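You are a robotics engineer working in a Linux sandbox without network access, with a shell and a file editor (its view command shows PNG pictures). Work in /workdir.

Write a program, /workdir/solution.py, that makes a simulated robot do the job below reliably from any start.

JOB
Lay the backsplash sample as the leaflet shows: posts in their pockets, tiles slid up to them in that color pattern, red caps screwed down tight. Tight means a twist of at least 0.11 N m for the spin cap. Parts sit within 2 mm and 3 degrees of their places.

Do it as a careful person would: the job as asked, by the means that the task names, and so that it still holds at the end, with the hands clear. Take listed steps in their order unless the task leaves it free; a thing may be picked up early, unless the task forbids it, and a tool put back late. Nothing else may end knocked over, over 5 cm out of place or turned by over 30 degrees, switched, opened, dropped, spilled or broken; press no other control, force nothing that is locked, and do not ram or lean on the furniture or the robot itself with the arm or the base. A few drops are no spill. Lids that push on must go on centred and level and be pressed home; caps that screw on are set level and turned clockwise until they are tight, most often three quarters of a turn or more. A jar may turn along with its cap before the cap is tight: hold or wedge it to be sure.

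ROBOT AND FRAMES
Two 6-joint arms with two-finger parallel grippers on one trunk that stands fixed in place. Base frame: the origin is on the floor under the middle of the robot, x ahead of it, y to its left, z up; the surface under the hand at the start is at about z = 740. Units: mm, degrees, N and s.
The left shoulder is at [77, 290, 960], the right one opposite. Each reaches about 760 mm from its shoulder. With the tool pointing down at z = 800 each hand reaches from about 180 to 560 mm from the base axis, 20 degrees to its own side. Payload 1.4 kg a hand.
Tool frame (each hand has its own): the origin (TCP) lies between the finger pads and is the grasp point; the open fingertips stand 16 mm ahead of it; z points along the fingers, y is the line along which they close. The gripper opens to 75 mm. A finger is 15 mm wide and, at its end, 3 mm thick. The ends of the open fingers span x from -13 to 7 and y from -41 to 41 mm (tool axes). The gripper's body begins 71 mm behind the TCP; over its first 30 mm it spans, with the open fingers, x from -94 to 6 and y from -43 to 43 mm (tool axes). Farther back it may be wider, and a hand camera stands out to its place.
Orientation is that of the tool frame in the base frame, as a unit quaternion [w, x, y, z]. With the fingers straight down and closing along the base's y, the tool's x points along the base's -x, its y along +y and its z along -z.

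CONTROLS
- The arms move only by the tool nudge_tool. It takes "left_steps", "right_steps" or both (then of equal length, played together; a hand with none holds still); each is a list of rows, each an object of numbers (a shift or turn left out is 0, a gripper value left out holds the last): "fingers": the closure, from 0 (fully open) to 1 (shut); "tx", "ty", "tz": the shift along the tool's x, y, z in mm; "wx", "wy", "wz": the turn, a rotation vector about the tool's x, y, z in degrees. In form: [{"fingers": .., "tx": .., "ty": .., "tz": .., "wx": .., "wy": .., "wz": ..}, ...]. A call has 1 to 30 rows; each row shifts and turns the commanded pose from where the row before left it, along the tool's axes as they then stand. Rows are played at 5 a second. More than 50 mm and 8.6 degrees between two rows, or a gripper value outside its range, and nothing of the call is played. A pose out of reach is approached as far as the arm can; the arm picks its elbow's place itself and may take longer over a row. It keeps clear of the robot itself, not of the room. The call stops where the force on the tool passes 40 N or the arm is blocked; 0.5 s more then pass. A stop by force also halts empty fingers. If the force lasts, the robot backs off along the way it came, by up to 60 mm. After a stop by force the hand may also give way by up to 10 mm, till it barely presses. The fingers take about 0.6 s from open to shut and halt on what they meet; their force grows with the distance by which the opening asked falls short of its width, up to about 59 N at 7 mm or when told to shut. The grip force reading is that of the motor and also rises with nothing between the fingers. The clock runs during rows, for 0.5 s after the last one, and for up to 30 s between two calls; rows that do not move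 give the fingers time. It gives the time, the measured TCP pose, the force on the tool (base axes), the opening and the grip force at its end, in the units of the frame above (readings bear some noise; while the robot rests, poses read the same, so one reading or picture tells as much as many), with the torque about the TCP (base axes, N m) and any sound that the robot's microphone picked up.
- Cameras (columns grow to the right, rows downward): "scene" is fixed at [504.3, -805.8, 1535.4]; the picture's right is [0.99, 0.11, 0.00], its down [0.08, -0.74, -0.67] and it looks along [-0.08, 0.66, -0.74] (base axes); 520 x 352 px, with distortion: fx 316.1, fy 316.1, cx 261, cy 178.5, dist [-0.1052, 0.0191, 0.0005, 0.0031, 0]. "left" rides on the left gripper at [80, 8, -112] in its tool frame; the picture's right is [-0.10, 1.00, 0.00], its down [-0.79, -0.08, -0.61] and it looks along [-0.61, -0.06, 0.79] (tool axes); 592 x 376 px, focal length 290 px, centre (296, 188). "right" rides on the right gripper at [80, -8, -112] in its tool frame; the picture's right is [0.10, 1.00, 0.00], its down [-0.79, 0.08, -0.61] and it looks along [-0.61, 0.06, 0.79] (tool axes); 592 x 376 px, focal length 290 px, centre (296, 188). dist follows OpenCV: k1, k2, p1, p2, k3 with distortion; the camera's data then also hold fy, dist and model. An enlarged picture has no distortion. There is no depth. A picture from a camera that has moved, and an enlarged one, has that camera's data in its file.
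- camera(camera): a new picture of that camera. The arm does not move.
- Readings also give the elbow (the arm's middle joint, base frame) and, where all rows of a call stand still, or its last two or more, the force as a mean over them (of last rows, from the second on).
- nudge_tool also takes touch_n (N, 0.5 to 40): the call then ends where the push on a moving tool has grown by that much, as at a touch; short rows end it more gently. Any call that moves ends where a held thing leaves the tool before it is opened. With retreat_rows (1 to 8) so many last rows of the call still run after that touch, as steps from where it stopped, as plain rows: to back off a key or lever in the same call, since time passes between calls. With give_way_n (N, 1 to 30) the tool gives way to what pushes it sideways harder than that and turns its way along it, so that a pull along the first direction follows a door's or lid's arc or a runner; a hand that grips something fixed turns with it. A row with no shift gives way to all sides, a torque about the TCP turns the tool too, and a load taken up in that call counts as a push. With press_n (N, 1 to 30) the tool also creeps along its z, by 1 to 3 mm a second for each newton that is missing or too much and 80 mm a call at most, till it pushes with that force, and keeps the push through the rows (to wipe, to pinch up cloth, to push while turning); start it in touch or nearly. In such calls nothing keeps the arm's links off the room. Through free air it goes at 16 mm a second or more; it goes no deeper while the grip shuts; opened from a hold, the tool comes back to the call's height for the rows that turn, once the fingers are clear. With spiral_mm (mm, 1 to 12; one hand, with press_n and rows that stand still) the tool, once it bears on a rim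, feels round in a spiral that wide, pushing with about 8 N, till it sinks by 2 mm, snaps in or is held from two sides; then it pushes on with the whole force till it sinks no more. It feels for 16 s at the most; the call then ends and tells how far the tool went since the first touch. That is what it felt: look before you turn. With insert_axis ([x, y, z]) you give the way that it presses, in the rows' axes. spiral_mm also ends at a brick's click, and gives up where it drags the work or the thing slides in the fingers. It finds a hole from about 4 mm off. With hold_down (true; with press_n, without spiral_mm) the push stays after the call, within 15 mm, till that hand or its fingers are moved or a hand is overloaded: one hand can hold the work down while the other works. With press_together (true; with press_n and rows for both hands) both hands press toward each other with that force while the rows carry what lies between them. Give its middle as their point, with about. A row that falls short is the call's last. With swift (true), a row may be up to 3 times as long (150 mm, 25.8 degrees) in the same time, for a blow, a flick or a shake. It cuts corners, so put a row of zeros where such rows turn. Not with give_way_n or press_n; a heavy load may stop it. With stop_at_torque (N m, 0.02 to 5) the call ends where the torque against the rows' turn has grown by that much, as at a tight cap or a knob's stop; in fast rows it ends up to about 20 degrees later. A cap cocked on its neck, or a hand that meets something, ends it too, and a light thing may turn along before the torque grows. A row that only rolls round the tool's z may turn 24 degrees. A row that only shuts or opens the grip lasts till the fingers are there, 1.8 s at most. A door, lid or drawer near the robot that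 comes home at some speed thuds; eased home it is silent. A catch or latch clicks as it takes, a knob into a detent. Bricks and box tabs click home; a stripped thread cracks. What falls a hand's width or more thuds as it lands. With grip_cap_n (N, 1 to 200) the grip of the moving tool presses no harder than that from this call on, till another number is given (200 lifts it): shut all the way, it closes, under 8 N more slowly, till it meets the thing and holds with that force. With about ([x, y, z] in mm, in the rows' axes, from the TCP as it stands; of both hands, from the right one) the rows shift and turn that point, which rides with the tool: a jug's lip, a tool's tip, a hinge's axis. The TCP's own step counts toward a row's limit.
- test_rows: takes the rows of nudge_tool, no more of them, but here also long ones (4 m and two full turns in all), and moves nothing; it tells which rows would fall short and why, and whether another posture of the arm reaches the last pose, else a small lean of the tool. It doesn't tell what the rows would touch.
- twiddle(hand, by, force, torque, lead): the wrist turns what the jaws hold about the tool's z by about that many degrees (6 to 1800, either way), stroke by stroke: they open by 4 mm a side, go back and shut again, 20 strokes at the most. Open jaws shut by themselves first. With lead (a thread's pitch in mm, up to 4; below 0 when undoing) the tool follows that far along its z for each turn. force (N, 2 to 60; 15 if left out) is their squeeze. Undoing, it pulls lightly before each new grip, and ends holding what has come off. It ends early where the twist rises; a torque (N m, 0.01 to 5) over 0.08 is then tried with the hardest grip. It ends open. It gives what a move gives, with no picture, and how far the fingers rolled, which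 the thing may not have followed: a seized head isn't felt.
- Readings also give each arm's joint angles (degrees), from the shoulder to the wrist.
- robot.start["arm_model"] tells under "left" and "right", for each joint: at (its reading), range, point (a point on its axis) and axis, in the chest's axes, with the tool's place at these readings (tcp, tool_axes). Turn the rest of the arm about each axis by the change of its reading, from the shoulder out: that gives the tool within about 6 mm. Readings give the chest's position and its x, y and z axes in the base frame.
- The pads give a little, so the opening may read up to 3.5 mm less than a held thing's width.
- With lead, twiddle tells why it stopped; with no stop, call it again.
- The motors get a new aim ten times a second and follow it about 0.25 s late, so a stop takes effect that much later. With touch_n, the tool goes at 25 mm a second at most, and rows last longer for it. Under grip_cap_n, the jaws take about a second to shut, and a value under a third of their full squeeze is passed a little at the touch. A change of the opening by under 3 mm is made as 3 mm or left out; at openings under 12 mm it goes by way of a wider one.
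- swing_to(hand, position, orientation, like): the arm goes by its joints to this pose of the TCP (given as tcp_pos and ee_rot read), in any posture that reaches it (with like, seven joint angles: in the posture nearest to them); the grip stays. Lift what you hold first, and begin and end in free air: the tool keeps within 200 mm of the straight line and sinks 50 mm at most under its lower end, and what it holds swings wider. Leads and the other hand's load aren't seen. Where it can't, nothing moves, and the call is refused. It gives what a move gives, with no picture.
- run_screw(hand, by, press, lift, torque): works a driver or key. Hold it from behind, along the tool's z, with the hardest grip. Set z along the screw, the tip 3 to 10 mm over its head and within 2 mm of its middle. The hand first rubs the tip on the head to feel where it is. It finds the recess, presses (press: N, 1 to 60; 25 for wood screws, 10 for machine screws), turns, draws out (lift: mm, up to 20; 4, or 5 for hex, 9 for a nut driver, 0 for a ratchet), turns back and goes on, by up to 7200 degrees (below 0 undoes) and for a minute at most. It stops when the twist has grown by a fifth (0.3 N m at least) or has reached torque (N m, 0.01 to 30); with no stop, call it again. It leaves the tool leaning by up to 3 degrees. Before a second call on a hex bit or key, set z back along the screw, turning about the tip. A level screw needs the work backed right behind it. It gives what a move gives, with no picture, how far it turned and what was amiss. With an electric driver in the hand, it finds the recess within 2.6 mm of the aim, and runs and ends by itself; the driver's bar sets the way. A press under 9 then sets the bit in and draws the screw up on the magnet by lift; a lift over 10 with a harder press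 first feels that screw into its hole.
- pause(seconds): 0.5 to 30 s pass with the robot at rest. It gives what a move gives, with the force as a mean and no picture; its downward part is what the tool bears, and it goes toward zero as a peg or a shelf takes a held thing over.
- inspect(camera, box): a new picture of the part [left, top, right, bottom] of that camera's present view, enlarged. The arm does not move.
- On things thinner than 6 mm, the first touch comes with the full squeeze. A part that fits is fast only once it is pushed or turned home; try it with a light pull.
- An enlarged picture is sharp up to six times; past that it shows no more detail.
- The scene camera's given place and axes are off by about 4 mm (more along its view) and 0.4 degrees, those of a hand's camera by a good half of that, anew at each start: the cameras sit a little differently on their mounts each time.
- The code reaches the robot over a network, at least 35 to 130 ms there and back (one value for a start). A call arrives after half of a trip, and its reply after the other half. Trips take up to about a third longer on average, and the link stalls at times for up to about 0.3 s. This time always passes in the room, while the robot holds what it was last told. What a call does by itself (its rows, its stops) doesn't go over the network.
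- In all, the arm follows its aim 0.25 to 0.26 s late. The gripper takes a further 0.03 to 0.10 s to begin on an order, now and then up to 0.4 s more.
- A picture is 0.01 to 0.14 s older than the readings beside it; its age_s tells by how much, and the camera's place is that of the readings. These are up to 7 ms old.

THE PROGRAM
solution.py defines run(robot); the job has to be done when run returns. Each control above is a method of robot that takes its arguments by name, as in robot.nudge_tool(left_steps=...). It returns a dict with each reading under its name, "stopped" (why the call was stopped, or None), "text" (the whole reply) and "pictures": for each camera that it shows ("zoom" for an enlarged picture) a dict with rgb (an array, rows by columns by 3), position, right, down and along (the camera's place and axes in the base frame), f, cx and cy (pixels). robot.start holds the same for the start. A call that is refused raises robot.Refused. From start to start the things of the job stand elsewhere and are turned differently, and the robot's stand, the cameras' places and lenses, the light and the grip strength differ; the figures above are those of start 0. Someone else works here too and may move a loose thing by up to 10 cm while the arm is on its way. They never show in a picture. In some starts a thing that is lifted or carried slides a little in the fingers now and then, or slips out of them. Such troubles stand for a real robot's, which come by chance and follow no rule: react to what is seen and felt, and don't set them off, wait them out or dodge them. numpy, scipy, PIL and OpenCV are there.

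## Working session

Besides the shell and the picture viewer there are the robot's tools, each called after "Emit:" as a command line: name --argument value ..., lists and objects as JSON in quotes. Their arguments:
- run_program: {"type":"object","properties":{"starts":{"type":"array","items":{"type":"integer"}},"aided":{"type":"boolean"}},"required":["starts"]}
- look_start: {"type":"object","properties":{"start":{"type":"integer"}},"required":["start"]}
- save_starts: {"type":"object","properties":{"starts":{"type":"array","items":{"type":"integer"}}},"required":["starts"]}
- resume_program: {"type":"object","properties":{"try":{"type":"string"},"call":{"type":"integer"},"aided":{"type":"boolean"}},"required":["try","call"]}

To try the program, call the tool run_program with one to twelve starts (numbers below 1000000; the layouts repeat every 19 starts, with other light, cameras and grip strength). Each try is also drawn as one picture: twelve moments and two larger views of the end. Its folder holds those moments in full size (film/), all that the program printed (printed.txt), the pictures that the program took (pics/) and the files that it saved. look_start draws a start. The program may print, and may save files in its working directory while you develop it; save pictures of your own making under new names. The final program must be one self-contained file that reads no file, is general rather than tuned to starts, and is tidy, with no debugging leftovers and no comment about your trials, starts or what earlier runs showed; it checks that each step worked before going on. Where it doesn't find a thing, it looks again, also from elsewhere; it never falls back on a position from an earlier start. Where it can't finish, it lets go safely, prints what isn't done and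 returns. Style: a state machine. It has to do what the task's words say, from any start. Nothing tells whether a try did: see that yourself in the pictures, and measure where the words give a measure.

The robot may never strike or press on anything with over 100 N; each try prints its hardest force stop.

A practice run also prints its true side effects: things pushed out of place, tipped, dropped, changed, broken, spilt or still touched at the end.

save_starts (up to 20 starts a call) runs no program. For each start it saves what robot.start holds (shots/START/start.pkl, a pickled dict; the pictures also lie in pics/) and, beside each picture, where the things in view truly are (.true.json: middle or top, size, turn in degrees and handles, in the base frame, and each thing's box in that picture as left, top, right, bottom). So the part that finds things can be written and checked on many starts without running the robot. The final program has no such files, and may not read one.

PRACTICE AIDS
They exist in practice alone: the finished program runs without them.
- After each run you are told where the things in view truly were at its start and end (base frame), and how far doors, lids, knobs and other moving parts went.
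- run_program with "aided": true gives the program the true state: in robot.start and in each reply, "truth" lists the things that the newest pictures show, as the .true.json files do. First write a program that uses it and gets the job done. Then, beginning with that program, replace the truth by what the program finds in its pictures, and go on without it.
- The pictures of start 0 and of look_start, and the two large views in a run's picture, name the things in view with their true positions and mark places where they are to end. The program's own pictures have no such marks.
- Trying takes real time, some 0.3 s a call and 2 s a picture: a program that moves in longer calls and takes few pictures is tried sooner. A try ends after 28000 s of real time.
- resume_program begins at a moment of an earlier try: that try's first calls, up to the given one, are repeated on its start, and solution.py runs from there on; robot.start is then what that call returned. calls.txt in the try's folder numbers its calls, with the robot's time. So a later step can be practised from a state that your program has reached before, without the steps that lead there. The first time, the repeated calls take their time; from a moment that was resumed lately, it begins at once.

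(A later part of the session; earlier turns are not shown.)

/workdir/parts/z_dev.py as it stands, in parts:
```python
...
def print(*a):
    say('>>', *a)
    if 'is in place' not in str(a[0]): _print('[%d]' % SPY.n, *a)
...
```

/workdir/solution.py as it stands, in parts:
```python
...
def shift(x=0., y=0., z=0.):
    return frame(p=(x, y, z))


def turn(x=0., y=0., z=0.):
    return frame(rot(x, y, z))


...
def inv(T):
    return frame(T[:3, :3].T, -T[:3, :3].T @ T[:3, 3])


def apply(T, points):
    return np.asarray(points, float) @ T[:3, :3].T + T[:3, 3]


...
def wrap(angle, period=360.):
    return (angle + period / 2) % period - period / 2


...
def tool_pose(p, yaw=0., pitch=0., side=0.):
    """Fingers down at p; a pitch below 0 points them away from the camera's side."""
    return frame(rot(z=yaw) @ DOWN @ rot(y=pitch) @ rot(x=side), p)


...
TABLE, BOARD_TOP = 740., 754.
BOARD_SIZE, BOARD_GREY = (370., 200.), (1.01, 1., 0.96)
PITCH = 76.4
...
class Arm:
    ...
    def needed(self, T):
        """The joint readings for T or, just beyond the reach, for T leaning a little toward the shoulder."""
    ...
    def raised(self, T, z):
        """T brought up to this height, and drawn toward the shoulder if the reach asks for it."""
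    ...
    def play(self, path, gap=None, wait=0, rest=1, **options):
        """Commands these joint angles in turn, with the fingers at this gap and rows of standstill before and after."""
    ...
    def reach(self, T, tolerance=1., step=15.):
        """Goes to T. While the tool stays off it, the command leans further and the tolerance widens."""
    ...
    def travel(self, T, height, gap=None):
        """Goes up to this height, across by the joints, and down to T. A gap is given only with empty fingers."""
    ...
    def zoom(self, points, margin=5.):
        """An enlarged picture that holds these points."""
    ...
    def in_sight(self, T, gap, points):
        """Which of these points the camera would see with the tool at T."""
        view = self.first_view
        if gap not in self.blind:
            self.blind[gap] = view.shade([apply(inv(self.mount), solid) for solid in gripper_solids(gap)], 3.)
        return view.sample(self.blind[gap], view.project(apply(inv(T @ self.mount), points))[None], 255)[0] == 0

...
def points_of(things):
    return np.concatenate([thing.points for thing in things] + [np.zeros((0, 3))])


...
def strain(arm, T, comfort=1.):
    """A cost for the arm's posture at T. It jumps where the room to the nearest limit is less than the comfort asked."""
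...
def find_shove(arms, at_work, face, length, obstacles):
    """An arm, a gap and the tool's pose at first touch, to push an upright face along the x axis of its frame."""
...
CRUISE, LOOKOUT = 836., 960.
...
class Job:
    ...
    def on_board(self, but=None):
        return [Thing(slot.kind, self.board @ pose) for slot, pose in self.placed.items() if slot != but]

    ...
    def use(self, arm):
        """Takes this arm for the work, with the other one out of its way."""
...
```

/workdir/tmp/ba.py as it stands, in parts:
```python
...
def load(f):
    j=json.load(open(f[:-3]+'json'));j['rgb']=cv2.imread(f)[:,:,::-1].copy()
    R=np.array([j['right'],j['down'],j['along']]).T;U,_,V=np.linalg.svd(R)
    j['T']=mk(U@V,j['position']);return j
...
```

```bash
cd /workdir; cp tmp/final_056.py solution.py; cat exp/board.py; ls runs/059_start258/film
```

```text
# experiment: the board's estimate is thrown off on purpose
RNG = np.random.default_rng(); WHEN = [int(RNG.integers(1, 4)), int(RNG.integers(4, 8))]
_tick = Job.tick
def _dtick(self, slot):
    r = _tick(self, slot)
    if len(self.done) in WHEN:
        d = RNG.choice([-1, 1]) * RNG.uniform(15, 40)
        self.calibration.state[26:28] += d * self.board[:2, 0]; print('THROWN OFF by %.0f after %d' % (d, len(self.done)))
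    return r
Job.tick = _dtick
00_865s.png
01_865s.png
02_912s.png
03_912s.png
04_912s.png
05_961s.png
06_961s.png
07_1014s.png
08_1014s.png
09_1014s.png
10_1044s.png
11_1044s.png
```

View /workdir/runs/059_start258/film.png

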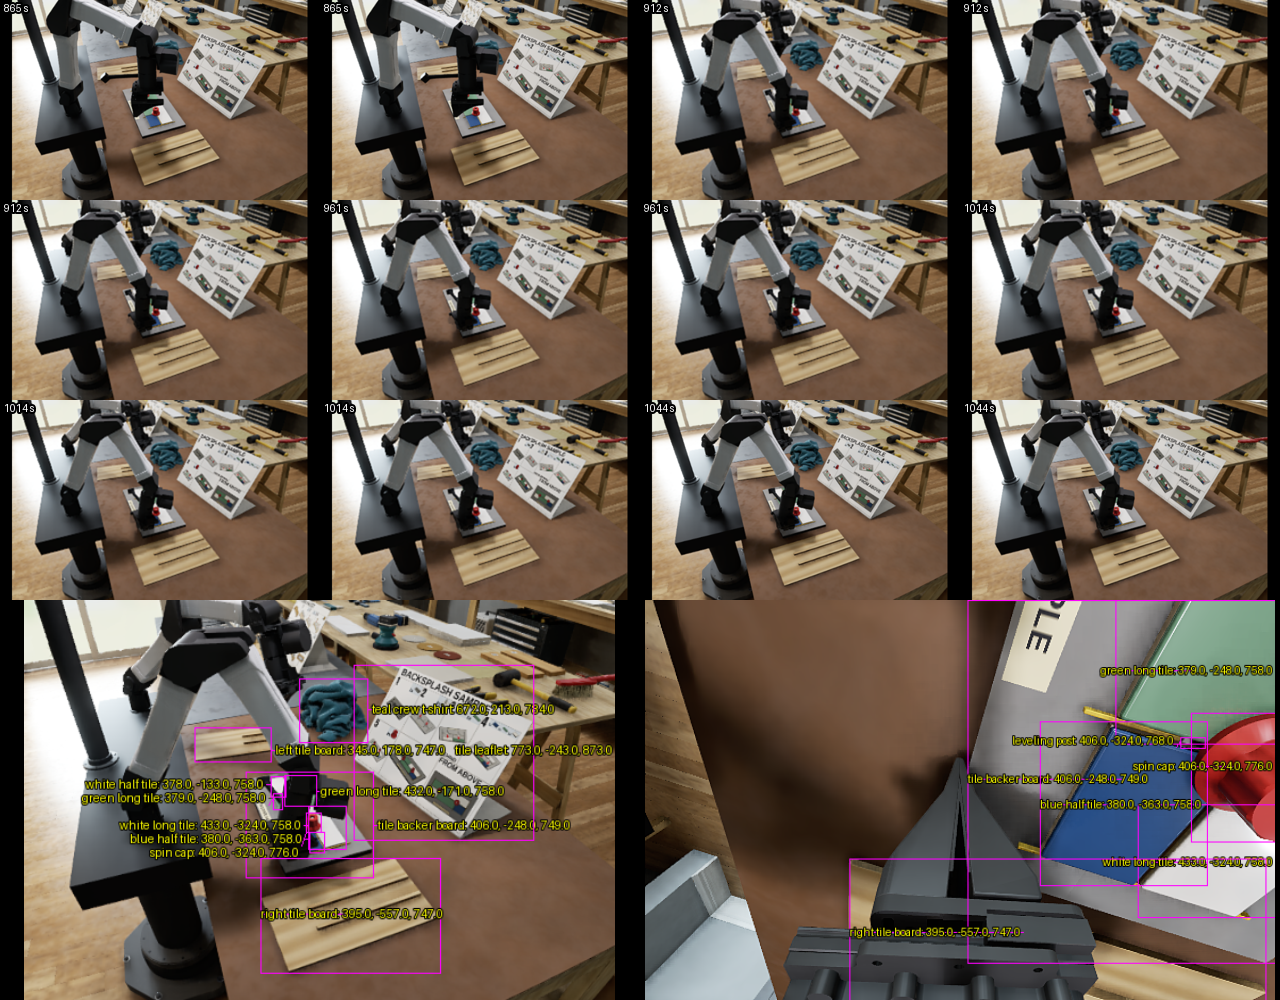

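```bash
cd /workdir && cmp tmp/final_056.py solution.py && echo same && wc -l solution.py && ls runs | tail -20 && ls exp && cat exp/dither_core.py && echo ------- && cat exp/dither.py
```

```text
same
2000 solution.py
054_start238
055_start219
055_start227
055_start232
055_start238
056_start249
056_start250
056_start251
056_start252
056_start253
056_start254
056_start255
056_start256
056_start257
056_start258
056_start259
056_start260
057_start258
058_start258
059_start258
board.py
body.py
dither.py
dither_core.py
drop.py
fine.py
fine2.py
hold.py
late.py
posts.py
posts2.py
posts3.py
rib.py
rib2.py
topple.py
topple2.py


# experiment: turns the finished board step by step, to read the posts' twist finer than the truth's rounding
def dither(job, robot):
    left, right = job.arms
    B = job.board
    near = B if B[0, 1] > 0 else B @ turn(z=180)
    face = (near @ shift(140, BOARD_SIZE[1] / 2, TABLE + 4 - BOARD_TOP) @ turn(z=-90) if B[0, 3] < 380
            else near @ shift(140, -BOARD_SIZE[1] / 2, TABLE + 4 - BOARD_TOP) @ turn(z=90))
    arm, gap, touch = find_shove([right], right, face, 30, points_of(job.on_board()))
    touch = inv(face) @ touch
    job.use(right).travel(right.raised(face @ shift(-14) @ touch, (face @ touch)[2, 3] + 30), CRUISE - 15, gap)
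    job.locate_board()
    right.reach(face @ shift(-14, 0, 14) @ touch, 3.); right.reach(face @ shift(-14) @ touch, 2., 6)
    posts = np.array([apply(B, (x, 0, 30)) for x in (-PITCH, PITCH)])
    views = [tool_pose((x, B[1, 3] + dy, 930), yaw, pitch) for x in (B[0, 3], B[0, 3] - 80, B[0, 3] - 160) for dy in (150, 200, 260)
             for yaw in (-90, -60, -30) for pitch in (0, -15)]
    views = [T for T in views if strain(left, T, 0.4) < np.inf and left.in_sight(T, 0., posts).all()]
    left.travel(views[0], 930., 0.)
    rows = []
    for k, d in enumerate(np.arange(0, 46, 1.1)):
        right.glide([face @ shift(d) @ touch], 3)
        if k % 8 == 0: left.zoom(np.r_[posts, posts + 30 * face[:3, 0]], 15.)
        T = robot.pause(seconds=0.5).get('truth', [])
        b = [t for t in T if 'backer' in t['name']]
        if not b: continue
        p = {t['centre'][1] > b[0]['centre'][1]: int(wrap(t['yaw'] - b[0]['yaw'], 180)) for t in T if 'post' in t['name']}
        rows.append((int(b[0]['yaw']), p.get(True), p.get(False)))
    print('board yaw', *[r[0] - rows[0][0] for r in rows])
    moving = [r for r in rows if r[0] not in (rows[0][0], rows[-1][0])]
    for i, name in ((1, 'post at +y'), (2, 'post at -y')):
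        v = [r[i] for r in moving if r[i] is not None]
        print(name, ''.join('.' if r[i] is None else str(abs(r[i])) for r in rows), '| mean', round(float(np.mean(v)), 2) if v else None, 'of', len(v))
-------


# experiment: turns the finished board step by step, to read the posts' twist finer than the truth's rounding
class Fresh:
    def __init__(s, robot):
        s.robot, s.Refused = robot, robot.Refused
        rows = [{'fingers': 0.}] + [{'tx': 0.}] * 4
        r = robot.nudge_tool(left_steps=rows, right_steps=rows, grip_cap_n=200.)
        a, b = robot.camera(camera='left'), robot.camera(camera='right')
        s.start = dict(r, pictures={'left': a['pictures']['left'], 'right': b['pictures']['right']})
    def __getattr__(s, name): return getattr(s.robot, name)
def run(robot):
    job = Job(Fresh(robot))
    job.placed = {slot: slot.home for slot in SLOTS}; job.done = set(SLOTS); job.doubts = DOUBTFUL
    job.survey()
    dither(job, robot)
```

```bash
cd /workdir && for r in 057_start258 058_start258 059_start258; do echo "== $r"; ls runs/$r; tail -15 runs/$r/printed.txt; done; echo; tail -50 runs/059_start258/calls.txt | cut -c1-260; echo; ls runs/056_start255; tail -5 runs/056_start255/calls.txt | cut -c1-260; tail -20 runs/056_start255/printed.txt
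```

```text
== 057_start258
calls.txt
film
film.png
pics
printed.txt
solution.py
  File "solution.py", line 2013, in run
    job = Job(Fresh(robot))
  File "solution.py", line 1415, in __init__
    self.arms = [Arm(robot, hand, self.calibration) for hand in SIDE]
                 ~~~^^^^^^^^^^^^^^^^^^^^^^^^^^^^^^^
  File "solution.py", line 726, in __init__
    self.read(robot.start)
    ~~~~~~~~~^^^^^^^^^^^^^
  File "solution.py", line 735, in read
    q = inverse(self.hand, read_pose(reply, self.hand))
                           ~~~~~~~~~^^^^^^^^^^^^^^^^^^
  File "solution.py", line 648, in read_pose
    w, x, y, z = reply[hand + '_ee_rot']
                 ~~~~~^^^^^^^^^^^^^^^^^^
KeyError: 'left_ee_rot'
== 058_start258
calls.txt
film
film.png
pics
printed.txt
solution.py
board [ 410. -239.] -88.4
Traceback (most recent call last):
  File "solution.py", line 2028, in run
    left.travel(tool_pose((max(B[0, 3] - 90, 280), B[1, 3] + 150, 950), 0, 0), 900., FULL_GAP)
    ~~~~~~~~~~~^^^^^^^^^^^^^^^^^^^^^^^^^^^^^^^^^^^^^^^^^^^^^^^^^^^^^^^^^^^^^^^^^^^^^^^^^^^^^^^
  File "solution.py", line 866, in travel
    before, q = q, self.needed(pose)
                   ~~~~~~~~~~~^^^^^^
  File "solution.py", line 766, in needed
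    raise Setback(f'a pose is out of the {self.hand} arm\'s reach')
<run_path>.Setback: a pose is out of the left arm's reach
== 059_start258
calls.txt
film
film.png
pics
printed.txt
solution.py
board yaw 0 0 0 0 0 0 0 0 0 0 0 0 0 0 0 0 0 0 0 0 0 0 0 0 0 0 0 0 0 0 0 0 0 0 0 0 0 0 0 0 0 0
post at +y 111111111111111111111111111111111111111111 | mean None of 0
post at -y 222222222222222222222222222222222222222222 | mean None of 0

631 947.4 s pause
632 949.8 s nudge_tool
633 950.9 s pause
634 953.4 s nudge_tool
635 954.4 s pause
636 956.9 s nudge_tool
637 958.0 s pause
638 960.6 s nudge_tool
639 961.7 s pause
640 964.3 s nudge_tool
641 965.4 s pause
642 968.0 s nudge_tool
643 968.1 s inspect
644 969.3 s pause
645 972.1 s nudge_tool
646 973.2 s pause
647 976.0 s nudge_tool
648 977.1 s pause
649 979.9 s nudge_tool
650 981.0 s pause
651 983.9 s nudge_tool
652 985.0 s pause
653 988.0 s nudge_tool
654 989.1 s pause
655 992.1 s nudge_tool
656 993.2 s pause
657 996.2 s nudge_tool
658 997.4 s pause
659 1000.6 s nudge_tool
660 1000.7 s inspect
661 1001.8 s pause
662 1005.0 s nudge_tool
663 1006.1 s pause
664 1009.4 s nudge_tool
665 1010.5 s pause
666 1013.9 s nudge_tool
667 1015.0 s pause
668 1018.4 s nudge_tool
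669 1019.5 s pause
670 1022.9 s nudge_tool
671 1024.0 s pause
672 1027.7 s nudge_tool
673 1028.8 s pause
674 1032.6 s nudge_tool
675 1033.7 s pause
676 1037.3 s nudge_tool
677 1037.5 s inspect
678 1038.6 s pause
679 1042.4 s nudge_tool
680 1043.5 s pause

calls.txt
film.png
printed.txt
solution.py
628 947.2 s swing_to
629 947.3 s camera
630 947.4 s inspect
631 954.1 s nudge_tool
632 954.9 s swing_to
No post is where it was seen.
The left post is in place.
The right post is in place.
The rear left green long tile is in place.
The rear right white long tile is in place.
The front right blue half tile is in place.
The front left white half tile is in place.
The front middle green long tile is in place.
The right cap is in place.
Setback in SCREW: the right arm was stopped: stopped in row 3 (right hand): the held thing left the tool; the commanded pose is now the measured one.
The left cap is in place.
The sample is laid and both caps are tight.
```

```bash
cd /workdir && grep -n "def glide" -A32 solution.py; grep -n "def find_shove" -A40 solution.py; grep -n "def reach" -A25 solution.py; sed -n 1,80p solution.py
```

```text
823:    def glide(self, poses, step=15., gap=None):
824-        """Goes through these poses on straight lines, so many mm a row."""
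825-        path, here, q = [], self.pose, self.q
826-        for goal in poses:
827-            change = twist(inv(here) @ goal)
828-            count = int(max(1, np.ceil(norm(change[:3]) / step), np.ceil(norm(change[3:]) / min(step / 3, 7.6))))
829-            for s in np.arange(1, count + 1) / count:
830-                before, q = q, self.needed(here @ untwist(s * change))
831-                path.append(q + self.lead(q - before))
832-            here = goal
833-        self.play(path, gap)
834-
835-    def miss(self, T, point=(0., 0., 10.)):
836-        """How far the fingertips are from where T puts them, and the turn that is left, in base axes."""
837-        here = self.pose
838-        return np.r_[apply(T, point) - apply(here, point), rotvec(T[:3, :3] @ here[:3, :3].T)]
839-
840-    def reach(self, T, tolerance=1., step=15.):
841-        """Goes to T. While the tool stays off it, the command leans further and the tolerance widens."""
842-        for allowed in tolerance + 0.5 * np.arange(6):
843-            self.glide([T], step)
844-            miss = self.miss(T)
845-            if norm(miss[:3]) < allowed and norm(miss[3:]) < 0.6 * allowed:
846-                return
847-            self.bias = self.bias + 0.3 * min(1, 4 / norm(miss)) * (self.needed(T) - self.q)
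848-        if norm(miss[:3]) > tolerance + 5:
849-            raise Setback(f'the {self.hand} hand stays {norm(miss[:3]):.0f} mm from its aim')
850-
851-    def travel(self, T, height, gap=None):
852-        """Goes up to this height, across by the joints, and down to T. A gap is given only with empty fingers."""
853-        self.bias = np.zeros(6)
854-        ends = [self.needed(self.raised(pose, height)) for pose in (self.pose, T)]
855-        way = twist(inv(self.true_pose(ends[0])) @ self.true_pose(ends[1]))
1242:def find_shove(arms, at_work, face, length, obstacles):
1243-    """An arm, a gap and the tool's pose at first touch, to push an upright face along the x axis of its frame."""
1244-    best = (np.inf, None)
1245-    for yaw, pitch, side in itertools.product((0, 90, 180, 270), (0, 12, 22, -12, -22, -32), range(-40, 41, 8)):
1246-        gap = 0. if yaw % 180 else 30.
1247-        if (gap and side) or np.hypot(pitch, side) > 43:
1248-            continue
1249-        T = tool_pose((0, 0, 0), yaw, pitch, side)
1250-        tips = apply(T, fingertips(gap))
1251-        tips[:, 2] -= (lift := tips[:, 2].min() - max(2.5 - np.hypot(pitch, side) / 15, 0.5))
1252-        low = tips[tips[:, 2] < TILE_HEIGHT]
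1253-        overhang = low[:, 0].max() - low[low[:, 2] < 4, 0].max()
1254-        touch = face @ shift(-low[:, 0].max(), -low[:, 1].mean(), -lift) @ T
1255-        way = face[:3, 0]
1256-        for arm in arms:
1257-            cost = (abs(pitch) + abs(side)) / 14 + overhang / 2 + gap / 60 + 2 * (arm is not at_work)
1258-            for T in (shift(*-11 * way) @ touch, shift(*length * way) @ touch):
1259-                cost += strain(arm, T, 0.4) if cost < best[0] else 0
1260-                cost += crowding(T, gap, obstacles) if cost < best[0] else 0
1261-            if cost < best[0]:
1262-                best = (cost, (arm, gap, touch))
1263-    if best[1] is None:
1264-        raise Setback('neither arm can push the tile')
1265-    return best[1]
1266-
1267-
1268-def find_strokes(arms, at_work, centre):
1269-    """An arm, a grip, and the yaws between which it can turn a cap that stands here."""
1270-    best = (np.inf, None)
1271-    for arm, (grip, cost) in itertools.product(arms, grips('cap')):
1272-        yaws = np.arange(-200, 201, 10)
1273-        costs = np.array([strain(arm, centre @ turn(z=yaw) @ grip, 1.4) for yaw in yaws])
1274-        for span in (6, 9, 12, 18):
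1275-            for first in range(len(yaws) - span):
1276-                total = cost + costs[first:first + span + 1].max() + 36 / span + 1.5 * (arm is not at_work)
1277-                if total < best[0]:
1278-                    best = (total, (arm, grip, yaws[first + span], yaws[first]))
1279-    if best[1] is None:
1280-        raise Setback('neither arm can turn the cap')
1281-    return best[1]
1282-
840:    def reach(self, T, tolerance=1., step=15.):
841-        """Goes to T. While the tool stays off it, the command leans further and the tolerance widens."""
842-        for allowed in tolerance + 0.5 * np.arange(6):
843-            self.glide([T], step)
844-            miss = self.miss(T)
845-            if norm(miss[:3]) < allowed and norm(miss[3:]) < 0.6 * allowed:
846-                return
847-            self.bias = self.bias + 0.3 * min(1, 4 / norm(miss)) * (self.needed(T) - self.q)
848-        if norm(miss[:3]) > tolerance + 5:
849-            raise Setback(f'the {self.hand} hand stays {norm(miss[:3]):.0f} mm from its aim')
850-
851-    def travel(self, T, height, gap=None):
852-        """Goes up to this height, across by the joints, and down to T. A gap is given only with empty fingers."""
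853-        self.bias = np.zeros(6)
854-        ends = [self.needed(self.raised(pose, height)) for pose in (self.pose, T)]
855-        way = twist(inv(self.true_pose(ends[0])) @ self.true_pose(ends[1]))
856-        rows = max(norm(way[:3]) / 40, abs(ends[1] - ends[0]).max() / 7)
857-        count = int(np.ceil(rows)) + 1
858-        ease = lambda s: s - 0.5 * np.sin(2 * np.pi * s) / (2 * np.pi) * min(1, 4 / count)
859-        poses = [self.true_pose(ends[0] + ease(k / count) * (ends[1] - ends[0])) for k in range(count + 1)]
860-        poses = [self.raised(self.past_shoulder(pose), height) for pose in poses]
861-        path, q = [], self.q
862-        up, down = poses[0][2, 3] - self.pose[2, 3], poses[-1][2, 3] - T[2, 3]
863-        rise = [self.raised(self.pose, z) for z in np.arange(self.pose[2, 3] + 15, poses[0][2, 3], 25)]
864-        sink = [self.raised(T, z) for z in np.arange(T[2, 3], poses[-1][2, 3] - 1, 25)[::-1]]
865-        for pose in rise + poses[:1] * int(up > 1) + poses + sink + [T] * int(down <= 1):
"""Lays the backsplash sample: posts into their pockets, tiles slid up to them, caps screwed down.

Units are mm, degrees, N and s. A pose is a 4 x 4 matrix; unless said otherwise it is in the base frame.
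"""
import itertools
from collections import Counter
from dataclasses import dataclass, field
from enum import Enum, auto
from functools import lru_cache

import cv2
import numpy as np
from scipy.ndimage import gaussian_filter1d
from scipy.spatial import ConvexHull
from scipy.spatial.transform import Rotation

# ---------------------------------------------------------------- geometry

UP = np.array([0., 0., 1.])
DOWN = np.diag([-1., 1., -1.])


def rot(x=0., y=0., z=0.):
    """The matrix of a rotation vector."""
    return cv2.Rodrigues(np.radians([float(x), float(y), float(z)]))[0]


def rotvec(R):
    return Rotation.from_matrix(R).as_rotvec(degrees=True)


def frame(R=None, p=(0., 0., 0.)):
    T = np.eye(4)
    if R is not None:
        T[:3, :3] = R
    T[:3, 3] = p
    return T


def shift(x=0., y=0., z=0.):
    return frame(p=(x, y, z))


def turn(x=0., y=0., z=0.):
    return frame(rot(x, y, z))


def flat(x, y, z, yaw):
    """The pose of a thing that lies level."""
    return frame(rot(z=yaw), (x, y, z))


def about(point, T):
    """The turn T, made about this point."""
    return shift(*point) @ T @ shift(*-np.asarray(point, float))


def inv(T):
    return frame(T[:3, :3].T, -T[:3, :3].T @ T[:3, 3])


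def apply(T, points):
    return np.asarray(points, float) @ T[:3, :3].T + T[:3, 3]


def twist(T):
    """A pose as its shift and rotation vector."""
    return np.r_[T[:3, 3], rotvec(T[:3, :3])]


def untwist(x):
    return frame(rot(*x[3:]), x[:3])


def yaw_of(T):
    return np.degrees(np.arctan2(T[1, 0] - T[0, 1], T[0, 0] + T[1, 1]))


def tilt_of(T):
    return np.degrees(np.arccos(np.clip(T[2, 2], -1, 1)))
```

```bash
cd /workdir && grep -n "^POCKET\|^FOOT\|^BOARD\|^PITCH\|^POST\|^TABLE\|^CAP\|^TILE" solution.py; f=$(ls shots/*/pics/*scene*.true.json | head -1); echo $f; python3 -c "
import json,sys
d=json.load(open('$f'))
for t in (d if isinstance(d,list) else d.get('things',d)): print(t)
" | cut -c1-420; ls runs/059_start258/pics | tail -12; grep -n "def play" -A45 solution.py
```

```text
182:TABLE, BOARD_TOP = 740., 754.
183:BOARD_SIZE, BOARD_GREY = (370., 200.), (1.01, 1., 0.96)
184:PITCH = 76.4
186:TILE_WIDTH, TILE_HEIGHT, GLAZE = 50., 8., 1.2
187:POCKET, POCKET_DEPTH = (35.4, 45.4), 3.5
188:FOOT, FOOT_HEIGHT, STEM_RADIUS, POST_HEIGHT = (34., 44.), 3., 4.5, 35.5
shots/0/pics/000_scene.true.json
{'name': 'tile backer board', 'centre': [382.0, -107.0, 749.0], 'size': [370.0, 200.0, 18.0], 'yaw': -65.0, 'tilt': 0, 'foot_top_z': [740.0, 758.0], 'box': [207, 137, 298, 232]}
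{'name': 'green long tile', 'centre': [537.0, -436.0, 758.0], 'size': [150.0, 50.0, 8.0], 'yaw': -94.0, 'tilt': 0, 'foot_top_z': [754.0, 762.0], 'box': [276, 247, 302, 304]}
{'name': 'white long tile', 'centre': [542.0, 253.0, 758.0], 'size': [150.0, 50.0, 8.0], 'yaw': -80.0, 'tilt': 0, 'foot_top_z': [754.0, 762.0], 'box': [291, 102, 308, 127]}
{'name': 'green long tile', 'centre': [463.0, 240.0, 758.0], 'size': [150.0, 50.0, 8.0], 'yaw': -80.0, 'tilt': 0, 'foot_top_z': [754.0, 762.0], 'box': [272, 103, 288, 127]}
{'name': 'white half tile', 'centre': [457.0, -431.0, 758.0], 'size': [74.0, 50.0, 8.0], 'yaw': -94.0, 'tilt': 0, 'foot_top_z': [754.0, 762.0], 'box': [247, 254, 271, 283]}
{'name': 'blue half tile', 'centre': [377.0, -426.0, 758.0], 'size': [74.0, 50.0, 8.0], 'yaw': -94.0, 'tilt': 0, 'foot_top_z': [754.0, 762.0], 'box': [217, 249, 242, 278]}
{'name': 'leveling post', 'centre': [307.0, 166.0, 764.0], 'size': [34.0, 44.0, 36.0], 'yaw': 167.0, 'tilt': 0, 'foot_top_z': [746.0, 781.0], 'box': [233, 118, 245, 130]}
{'name': 'leveling post', 'centre': [393.0, -529.0, 761.0], 'size': [34.0, 44.0, 36.0], 'yaw': 178.0, 'tilt': 10, 'foot_top_z': [740.0, 782.0], 'box': [221, 293, 238, 313]}
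{'name': 'spin cap', 'centre': [365.0, 300.0, 760.0], 'size': [38.0, 38.0, 29.0], 'yaw': 40.0, 'tilt': 0, 'foot_top_z': [746.0, 775.0], 'box': [253, 99, 262, 109]}
{'name': 'spin cap', 'centre': [281.0, -377.0, 760.0], 'size': [38.0, 38.0, 29.0], 'yaw': 157.0, 'tilt': 0, 'foot_top_z': [746.0, 775.0], 'box': [192, 239, 206, 252]}
{'name': 'right tile board', 'centre': [422.0, -429.0, 747.0], 'size': [170.0, 300.0, 14.0], 'yaw': -94.0, 'tilt': 0, 'foot_top_z': [740.0, 754.0], 'box': [182, 234, 305, 310]}
{'name': 'left tile board', 'centre': [429.0, 234.0, 747.0], 'size': [170.0, 300.0, 14.0], 'yaw': -80.0, 'tilt': 0, 'foot_top_z': [740.0, 754.0], 'box': [234, 104, 311, 134]}
646_zoom.json
646_zoom.png
664_zoom.json
664_zoom.png
681_zoom.json
681_zoom.png
699_zoom.json
699_zoom.png
716_zoom.json
716_zoom.png
734_zoom.json
734_zoom.png
789:    def play(self, path, gap=None, wait=0, rest=1, **options):
790-        """Commands these joint angles in turn, with the fingers at this gap and rows of standstill before and after."""
791-        rows = [{'tx': 0.}] * wait
792-        for q in path:
793-            goal = forward(self.hand, q)
794-            rows += rows_between(self.aim, goal)
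795-            self.aim = goal
796-        rows += [{'tx': 0.}] * rest
797-        if gap is not None:
798-            rows[0] = dict(rows[0], fingers=float(np.clip(1 - gap / FULL_GAP, 0, 1)))
799-        for first in range(0, len(rows), MAX_ROWS):
800-            self.read(self.robot.nudge_tool(**{self.hand + '_steps': rows[first:first + MAX_ROWS]}, **options))
801-            here = read_pose(self.reply, self.hand)
802-            if self.reply['stopped']:
803-                self.aim = here
804-                raise Setback(f'the {self.hand} arm was stopped: {self.reply["stopped"]}')
805-            if 'out of reach' in self.reply['text'] and norm(here[:3, 3] - self.aim[:3, 3]) > 15:
806-                self.aim, self.caution = here, self.caution + 5
807-                raise Setback(f'the {self.hand} arm fell short of its way')
808-
809-    def settle(self):
810-        """Gives the present aim as an absolute command, since the sum of many small steps drifts."""
811-        x, y, z, w = Rotation.from_matrix(self.aim[:3, :3]).as_quat().tolist()
812-        try:
813-            self.read(self.robot.swing_to(hand=self.hand, position=self.aim[:3, 3].tolist(), orientation=[w, x, y, z],
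814-                                          like=list(self.reply[self.hand + '_joint angles'])))
815-        except self.robot.Refused:
816-            return
817-        self.bias = np.zeros(6)
818-
819-    def lead(self, way):
820-        """How far ahead the command has to lie for the joints to go this way against their friction."""
821-        return self.bias + FRICTION * np.sign(way) * (abs(way) > np.array([0.04, 0.04, 0.04, 0.1, 0.1, 0.1]))
822-
823-    def glide(self, poses, step=15., gap=None):
824-        """Goes through these poses on straight lines, so many mm a row."""
825-        path, here, q = [], self.pose, self.q
826-        for goal in poses:
827-            change = twist(inv(here) @ goal)
828-            count = int(max(1, np.ceil(norm(change[:3]) / step), np.ceil(norm(change[3:]) / min(step / 3, 7.6))))
829-            for s in np.arange(1, count + 1) / count:
830-                before, q = q, self.needed(here @ untwist(s * change))
831-                path.append(q + self.lead(q - before))
832-            here = goal
833-        self.play(path, gap)
834-
```

```bash
cd /workdir && python3 - <<'E'
import json,glob
for s in (255,250,258):
    fs=[f for k in range(s%19,300,19) for f in glob.glob(f'shots/{k}/pics/*scene*.true.json')]
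    d=json.load(open(fs[0])); d=d if isinstance(d,list) else d.get('things',d)
    print(s,fs[0],[ (t['centre'],t['yaw']) for t in d if 'backer' in t['name']])
E
grep -n "^class Arm" -A62 solution.py; grep -n "def zoom" -A22 solution.py; grep -n "def in_sight" -A14 solution.py; grep -n "def use" -A16 solution.py; grep -n "def strain" -A16 solution.py
```

```text
255 shots/8/pics/000_scene.true.json [([470.0, -111.0, 749.0], 103.0)]
250 shots/3/pics/000_scene.true.json [([317.0, -153.0, 749.0], 99.0)]
258 shots/11/pics/000_scene.true.json [([405.0, -248.0, 749.0], -90.0)]
721:class Arm:
722-    """One arm. Poses given to it and taken from it are true ones, as far as the calibration knows."""
723-
724-    def __init__(self, robot, hand, calibration):
725-        self.robot, self.hand, self.calibration = robot, hand, calibration
726-        self.read(robot.start)
727-        self.aim, self.bias = read_pose(robot.start, hand), np.zeros(6)
728-        self.mount = inv(self.aim) @ camera_pose(robot.start['pictures'][hand])
729-        self.first_view = View(robot.start['pictures'][hand], self)
730-        self.mount_known, self.blind, self.caution = False, {}, 0.
731-        self.cast, self.greys = np.ones(3, np.float32), []
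732-
733-    def read(self, reply):
734-        self.reply = reply
735-        q = inverse(self.hand, read_pose(reply, self.hand))
736-        if q is None:
737-            j, s = reply[self.hand + '_joint angles'], SIDE[self.hand]
738-            q = np.array([-s * j[0], j[1], j[3], j[4], s * (j[5] - 90), s * j[6]])
739-        self.q, self.gap = q, reply[self.hand + '_finger_gap']
740-
741-    def error(self, q):
742-        return joint_error(q, self.calibration.state[Calibration.TERMS[self.hand]])
743-
744-    def true_pose(self, q):
745-        return forward(self.hand, q + self.error(q))
746-
747-    @property
748-    def pose(self):
749-        return self.true_pose(self.q)
750-
751-    def joints_for(self, T, margin=0.):
752-        """The joint readings at which the tool is truly at T, or None where they pass the joints' ranges."""
753-        q = inverse(self.hand, T)
754-        if q is None:
755-            return None
756-        q = q - self.error(q - self.error(q))
757-        return q if np.all(q > JOINT_LOW + margin) and np.all(q < JOINT_HIGH - margin) else None
758-
759-    def needed(self, T):
760-        """The joint readings for T or, just beyond the reach, for T leaning a little toward the shoulder."""
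761-        axis = np.cross(UP, arm_root(self.hand) - T[:3, 3])
762-        for lean in np.arange(0, 4.1, 0.5):
763-            q = self.joints_for(about(T[:3, 3], turn(*lean * axis / norm(axis))) @ T)
764-            if q is not None:
765-                return q
766-        raise Setback(f'a pose is out of the {self.hand} arm\'s reach')
767-
768-    def raised(self, T, z):
769-        """T brought up to this height, and drawn toward the shoulder if the reach asks for it."""
770-        inward = arm_root(self.hand) - T[:3, 3]
771-        inward[2] = 0
772-        for pull in range(0, 120, 4):
773-            higher = shift(*(UP * max(z - T[2, 3], 0) + inward * pull / norm(inward))) @ T
774-            if self.joints_for(higher) is not None:
775-                return higher
776-        raise Setback(f'the {self.hand} arm finds no way up')
777-
778-    def camera_room(self, T):
779-        """How far the camera is, with the tool at T, from the zone that the robot keeps free round the shoulder."""
780-        return apart(T @ self.mount, frame(p=arm_root(self.hand))) - 90
781-
782-    def past_shoulder(self, T):
783-        """T moved outward if the camera would meet the shoulder."""
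892:    def zoom(self, points, margin=5.):
893-        """An enlarged picture that holds these points."""
894-        size = np.array(self.first_view.rgb.shape[1::-1], float)
895-        seen = apply(inv(self.pose @ self.mount), points)
896-        pixels = np.clip(self.first_view.project(seen), 0, size)
897-        extent = np.ptp(pixels, axis=0) + 2 * margin * self.first_view.f / max(seen[:, 2].mean(), 30)
898-        half = size / 2 * np.clip((extent / size).max(), 0.18, 0.95)
899-        middle = np.clip((pixels.min(0) + pixels.max(0)) / 2, half, size - half)
900-        box = [int(round(v)) for v in (*(middle - half), *(middle + half))]
901-        return View(self.robot.inspect(camera=self.hand, box=box)['pictures']['zoom'], self)
902-
903-    def in_sight(self, T, gap, points):
904-        """Which of these points the camera would see with the tool at T."""
905-        view = self.first_view
906-        if gap not in self.blind:
907-            self.blind[gap] = view.shade([apply(inv(self.mount), solid) for solid in gripper_solids(gap)], 3.)
908-        return view.sample(self.blind[gap], view.project(apply(inv(T @ self.mount), points))[None], 255)[0] == 0
909-
910-    def find_cast(self, view, board, solids):
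911-        """Learns the camera's colour cast from what a picture shows of the board's grey face, round these solids."""
912-        face = np.array([(x, y, 0.) for x in range(-160, 161, 10) for y in range(-70, 81, 10)])
913-        pixels = view.project(apply(inv(view.camera) @ board, face))[None]
914-        greys = view.sample(view.rgb, pixels)[view.sample(view.hidden(solids, 8.), pixels, 255) == 0] + 1
903:    def in_sight(self, T, gap, points):
904-        """Which of these points the camera would see with the tool at T."""
905-        view = self.first_view
906-        if gap not in self.blind:
907-            self.blind[gap] = view.shade([apply(inv(self.mount), solid) for solid in gripper_solids(gap)], 3.)
908-        return view.sample(self.blind[gap], view.project(apply(inv(T @ self.mount), points))[None], 255)[0] == 0
909-
910-    def find_cast(self, view, board, solids):
911-        """Learns the camera's colour cast from what a picture shows of the board's grey face, round these solids."""
912-        face = np.array([(x, y, 0.) for x in range(-160, 161, 10) for y in range(-70, 81, 10)])
913-        pixels = view.project(apply(inv(view.camera) @ board, face))[None]
914-        greys = view.sample(view.rgb, pixels)[view.sample(view.hidden(solids, 8.), pixels, 255) == 0] + 1
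915-        self.greys += list(greys / greys[:, 1:2])
916-        if len(self.greys) > 60:
917-            self.cast = np.float32(np.clip(np.median(self.greys, axis=0) / BOARD_GREY, 0.8, 1.25))
1559:    def use(self, arm):
1560-        """Takes this arm for the work, with the other one out of its way."""
1561-        for other in self.arms:
1562-            if other is not arm:
1563-                self.park(other)
1564-        self.arm = arm
1565-        self.parked.discard(arm)
1566-        return arm
1567-
1568-    def park(self, arm):
1569-        if arm not in self.parked:
1570-            self.arm, side = arm, SIDE[arm.hand]
1571-            arm.travel(tool_pose((270, 460 * side, LOOKOUT - 20), 20 * side), 880.)
1572-            self.parked.add(arm)
1573-
1574-    def seize(self, thing):
1575-        """Shuts the fingers on a thing that is between them."""
1066:def strain(arm, T, comfort=1.):
1067-    """A cost for the arm's posture at T. It jumps where the room to the nearest limit is less than the comfort asked."""
1068-    q = arm.joints_for(T, 2.)
1069-    if q is None:
1070-        return np.inf
1071-    room = min((np.minimum(q - JOINT_LOW, JOINT_HIGH - q).min() - 2) / 4, (q[2] - 27) / 11,
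1072-               arm.camera_room(T) / 40, (room_from_stand(forward(arm.hand, q)) - 3 - arm.caution) / 7)
1073-    if room < 0.15:
1074-        return np.inf
1075-    cost = max(55 - q[2], 0) / 12 + max(abs(q[5]) - 85, 0) / 20 + max(abs(q[4]) - 40, 0) / 20
1076-    return cost + (room < comfort) * (10 + 20 * (comfort - room))
1077-
1078-
1079-def fingertips(gap):
1080-    """Points along the edges of the fingers' lowest parts, in the tool frame."""
1081-    pieces = gripper_solids(gap)[0:4:2]
1082-    return np.concatenate([piece[:4] + s * (piece[4:] - piece[:4]) for piece in pieces for s in np.linspace(0, 0.6, 17)])
```

View /workdir/runs/056_start255/film.png

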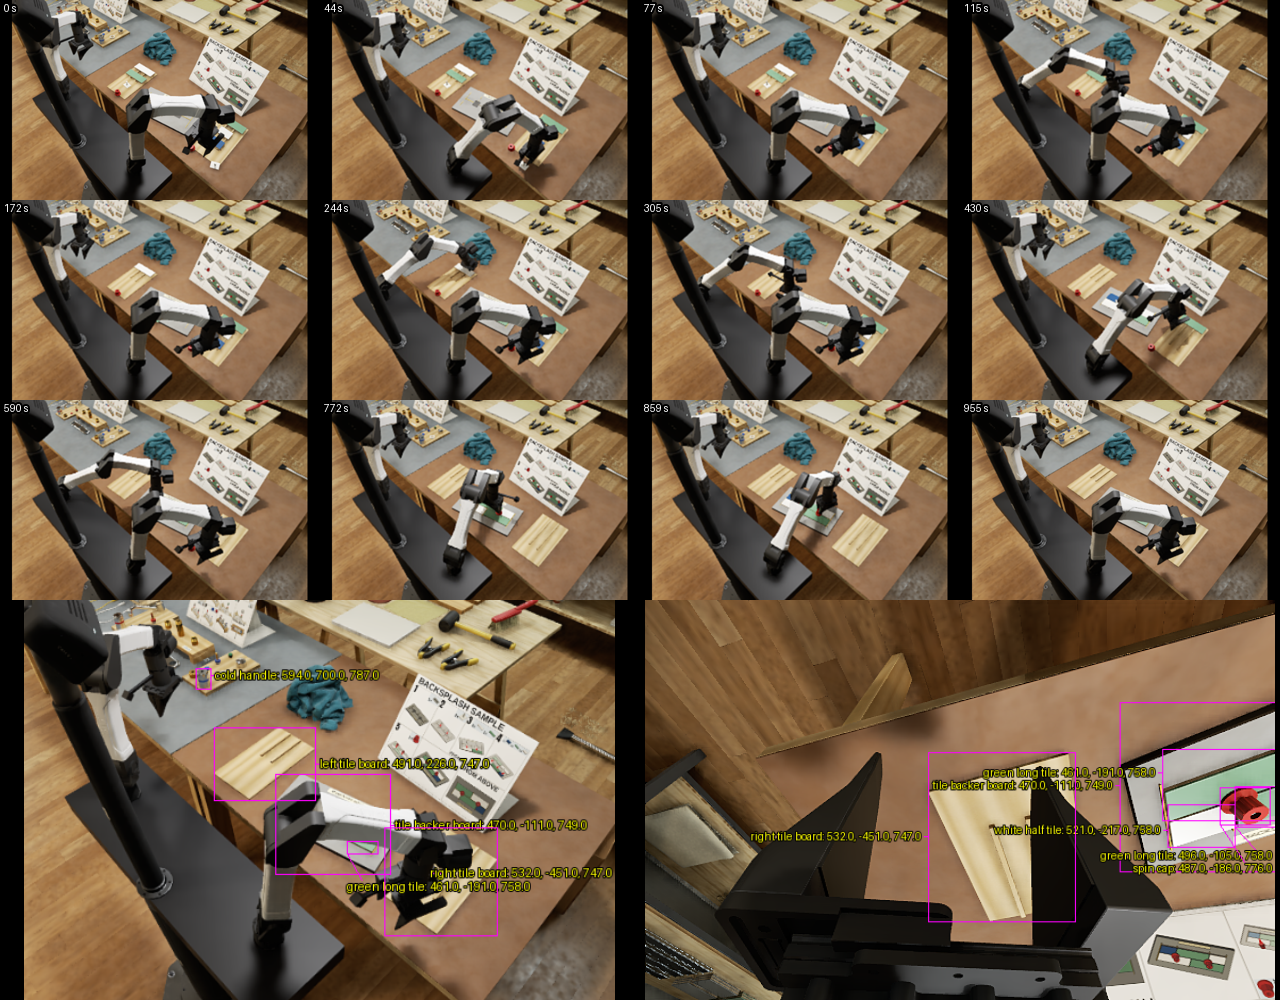

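```bash
cd /workdir && cat > exp/dither_core.py <<'E'


# experiment: turns the finished board step by step, to read the posts' twist finer than the truth's rounding
def dither(job, robot):
    left, right = job.arms
    B = job.board
    near = B if B[0, 1] * 0 + B[1, 0] > 0 else B @ turn(z=180)
    z = TABLE + 5 - BOARD_TOP
    faces = [near @ shift(x, s * BOARD_SIZE[1] / 2, z) @ turn(z=-90 * s) for s in ((1, -1) if B[0, 3] > 400 else (-1, 1))
             for x in (-165, -140, 165, 140)]
    for face in faces:
        try:
            arm, gap, touch = find_shove([right], right, face, 70, points_of(job.on_board()))
            break
        except Setback:
            pass
    print('face', face[:3, 3].round(), face[:3, 0].round(2), 'gap', gap, 'touch', touch[:3, 3].round(), touch[:3, 2].round(2))
    touch = inv(face) @ touch
    job.use(right).travel(right.raised(face @ shift(-16) @ touch, (face @ touch)[2, 3] + 35), CRUISE - 15, gap)
    right.reach(face @ shift(-16, 0, 14) @ touch, 3.); right.reach(face @ shift(-16) @ touch, 2., 6)
    posts = np.array([apply(B, (x, 0, 30)) for x in (-PITCH, PITCH)])
    views = [tool_pose((x, B[1, 3] + dy, 930), yaw, pitch) for x in (B[0, 3], B[0, 3] - 80, B[0, 3] - 160, B[0, 3] + 60) for dy in (200, 150, 260)
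             for yaw in (-90, -60, -30) for pitch in (0, -15)]
    views = [T for T in views if strain(left, T, 0.4) < np.inf and left.in_sight(T, 0., posts).all()]
    left.travel(views[0], 930., 0.)
    rows, d, moved = [], -4., False
    left.zoom(np.r_[posts, posts + 30 * face[:3, 0]], 30.)
    first = None
    while d < 115 and len(rows) < 60:
        try:
            right.play([right.needed(face @ shift(d) @ touch) + right.bias], rest=0)
        except Setback as e:
            print('stop', e)
            break
        r = right.reply
        T = r.get('truth', [])
        if sum('post' in t['name'] for t in T) < 2:
            T = robot.inspect(camera='left', box=[20, 10, 572, 366]).get('truth', [])
        b = [t for t in T if 'backer' in t['name']]
        if b:
            b = b[0]
            p = {t['centre'][1] > b['centre'][1]: int(wrap(t['yaw'] - b['yaw'], 180)) for t in T if 'post' in t['name']}
            rows.append((int(b['yaw']), p.get(True), p.get(False)))
            where = [b['yaw']] + [t['centre'][:2] for t in T if 'post' in t['name']]
            first = first or where
            moved = moved or where != first
            print(round(d), rows[-1], b['centre'][:2], where[1:], np.round(r['right_tcp_pos']), r['right_wrist_force'])
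            if abs(rows[-1][0] - rows[0][0]) >= 3:
                break
        d += 1.2 if moved else 4.
E
cat tmp/final_056.py exp/dither_core.py exp/dither.py > solution.py && python3 -m py_compile solution.py && echo ok
(nohup sh -c 'while [ "$(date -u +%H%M)" -lt 1026 ]; do sleep 20; done; cp /workdir/tmp/final_056.py /workdir/solution.py' >/dev/null 2>&1 &)
```

```text
ok
```

Emit:
resume_program --try "056_start255" --call 632 --aided true

```text
start 255: the program ran to its end; ended at 1042 s after 86 calls; force stops 0; side effects: ti backer is still touched; picture: runs/060_start255/film.png
truly, at the start (base frame, mm): tile backer board middle [470.0, -111.0, 749.0], turned 103.0 degrees; green long tile middle [647.0, -446.0, 758.0], turned -88.0 degrees; white long tile middle [606.0, 233.0, 758.0], turned -87.0 degrees; green long tile middle [526.0, 228.0, 758.0], turned -87.0 degrees; white half tile middle [567.0, -449.0, 758.0], turned -88.0 degrees; blue half tile middle [487.0, -453.0, 758.0], turned -88.0 degrees; leveling post middle [436.0, 213.0, 764.0], turned 175.0 degrees; leveling post middle [377.0, -524.0, 762.0], turned 24.0 degrees; spin cap middle [346.0, 198.0, 760.0], turned -176.0 degrees; spin cap middle [371.0, -377.0, 759.0], turned -110.0 degrees; right tile board middle [532.0, -451.0, 747.0], turned -88.0 degrees; left tile board middle [491.0, 226.0, 747.0], turned -87.0 degrees; cold handle middle [594.0, 700.0, 787.0], turned -90.0 degrees
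truly, at the end (base frame, mm): tile backer board middle [479.0, -105.0, 749.0], turned 105.0 degrees; green long tile middle [504.0, -97.0, 758.0], turned 106.0 degrees; white long tile middle [432.0, -38.0, 758.0], turned -75.0 degrees; green long tile middle [474.0, -186.0, 758.0], turned -75.0 degrees; white half tile middle [535.0, -208.0, 758.0], turned -74.0 degrees; blue half tile middle [473.0, 13.0, 758.0], turned -74.0 degrees; leveling post middle [458.0, -31.0, 768.0], turned -76.0 degrees; leveling post middle [499.0, -178.0, 768.0], turned 103.0 degrees; spin cap middle [458.0, -31.0, 776.0], turned -171.0 degrees; spin cap middle [499.0, -178.0, 776.0], turned 48.0 degrees; right tile board middle [532.0, -451.0, 747.0], turned -88.0 degrees; left tile board middle [491.0, 226.0, 747.0], turned -87.0 degrees; tile leaflet middle [845.0, -243.0, 873.0], turned -93.0 degrees; teal crew t-shirt middle [822.0, 313.0, 784.0], its own corners (two of the hem, then the upper outer ends) [[728.0, 305.0, 743.0], [832.0, 332.0, 742.0], [741.0, 184.0, 752.0], [753.0, 373.0, 741.0]], the middle of its top edge [932.0, 281.0, 744.0], 12% lying open
-111.0] [[454.0, -36.0], [487.0, -185.0]] [ 413. -298.  763.] [-9.2, -2.5, 4.0]
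43 (103, -2, -2) [470.0, -111.0] [[454.0, -36.0], [487.0, -185.0]] [ 413. -298.  763.] [-9.1, -2.0, 4.4]
44 (103, -2, -2) [470.0, -111.0] [[454.0, -36.0], [487.0, -185.0]] [ 413. -298.  763.] [-8.9, -3.1, 4.7]
46 (103, -2, -2) [470.0, -111.0] [[454.0, -36.0], [487.0, -185.0]] [ 413. -298.  763.] [-9.1, -2.1, 4.6]
47 (103, -2, -2) [471.0, -111.0] [[454.0, -36.0], [487.0, -185.0]] [ 413. -298.  763.] [-8.5, -3.4, 4.3]
48 (103, -2, -2) [471.0, -111.0] [[454.0, -36.0], [487.0, -185.0]] [ 413. -298.  763.] [-9.3, -2.6, 4.0]
49 (103, -2, -2) [471.0, -111.0] [[454.0, -36.0], [487.0, -185.0]] [ 413. -298.  763.] [-9.0, -3.4, 4.0]
50 (103, -2, -2) [471.0, -111.0] [[454.0, -36.0], [487.0, -185.0]] [ 413. -298.  763.] [-10.5, -3.0, 5.5]
52 (103, -2, -2) [471.0, -111.0] [[454.0, -36.0], [487.0, -185.0]] [ 413. -298.  763.] [-8.7, -2.3, 4.6]
53 (103, -2, -2) [471.0, -111.0] [[454.0, -36.0], [487.0, -185.0]] [ 414. -298.  763.] [-9.5, -3.3, 4.7]
54 (103, -2, -2) [471.0, -111.0] [[454.0, -36.0], [487.0, -185.0]] [ 414. -298.  763.] [-10.5, -2.7, 4.2]
55 (103, -2, -2) [471.0, -111.0] [[454.0, -36.0], [488.0, -185.0]] [ 414. -298.  763.] [-9.5, -3.1, 5.1]
56 (103, -2, -2) [471.0, -111.0] [[454.0, -36.0], [488.0, -185.0]] [ 414. -298.  763.] [-10.7, -3.4, 5.0]
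58 (103, -2, -2) [471.0, -111.0] [[454.0, -36.0], [488.0, -185.0]] [ 414. -298.  763.] [-9.8, -2.6, 4.1]
59 (103, -2, -2) [471.0, -111.0] [[454.0, -36.0], [488.0, -185.0]] [ 414. -298.  763.] [-9.8, -3.3, 4.8]
60 (104, -2, -2) [475.0, -108.0] [[456.0, -34.0], [493.0, -182.0]] [ 422. -297.  763.] [-6.9, -2.8, 5.8]
61 (105, -1, -2) [479.0, -105.0] [[458.0, -31.0], [499.0, -179.0]] [ 430. -294.  763.] [-10.1, -2.5, 4.3]
62 (105, -1, -2) [479.0, -105.0] [[458.0, -31.0], [499.0, -179.0]] [ 430. -294.  763.] [-9.1, -2.8, 4.7]
64 (105, -1, -2) [479.0, -105.0] [[458.0, -31.0], [499.0, -179.0]] [ 430. -294.  763.] [-9.2, -2.6, 3.6]
65 (105, -1, -2) [479.0, -105.0] [[458.0, -31.0], [499.0, -179.0]] [ 431. -294.  763.] [-8.8, -2.8, 4.1]
66 (105, -1, -2) [479.0, -105.0] [[458.0, -31.0], [499.0, -179.0]] [ 431. -294.  763.] [-9.5, -3.0, 4.7]
67 (105, -1, -2) [479.0, -105.0] [[458.0, -31.0], [499.0, -179.0]] [ 431. -294.  763.] [-10.2, -3.2, 4.8]
68 (105, -1, -2) [479.0, -105.0] [[458.0, -31.0], [499.0, -178.0]] [ 431. -294.  763.] [-9.7, -2.2, 4.6]
70 (105, -1, -2) [479.0, -105.0] [[458.0, -31.0], [499.0, -178.0]] [ 431. -294.  763.] [-8.9, -2.4, 4.7]
```

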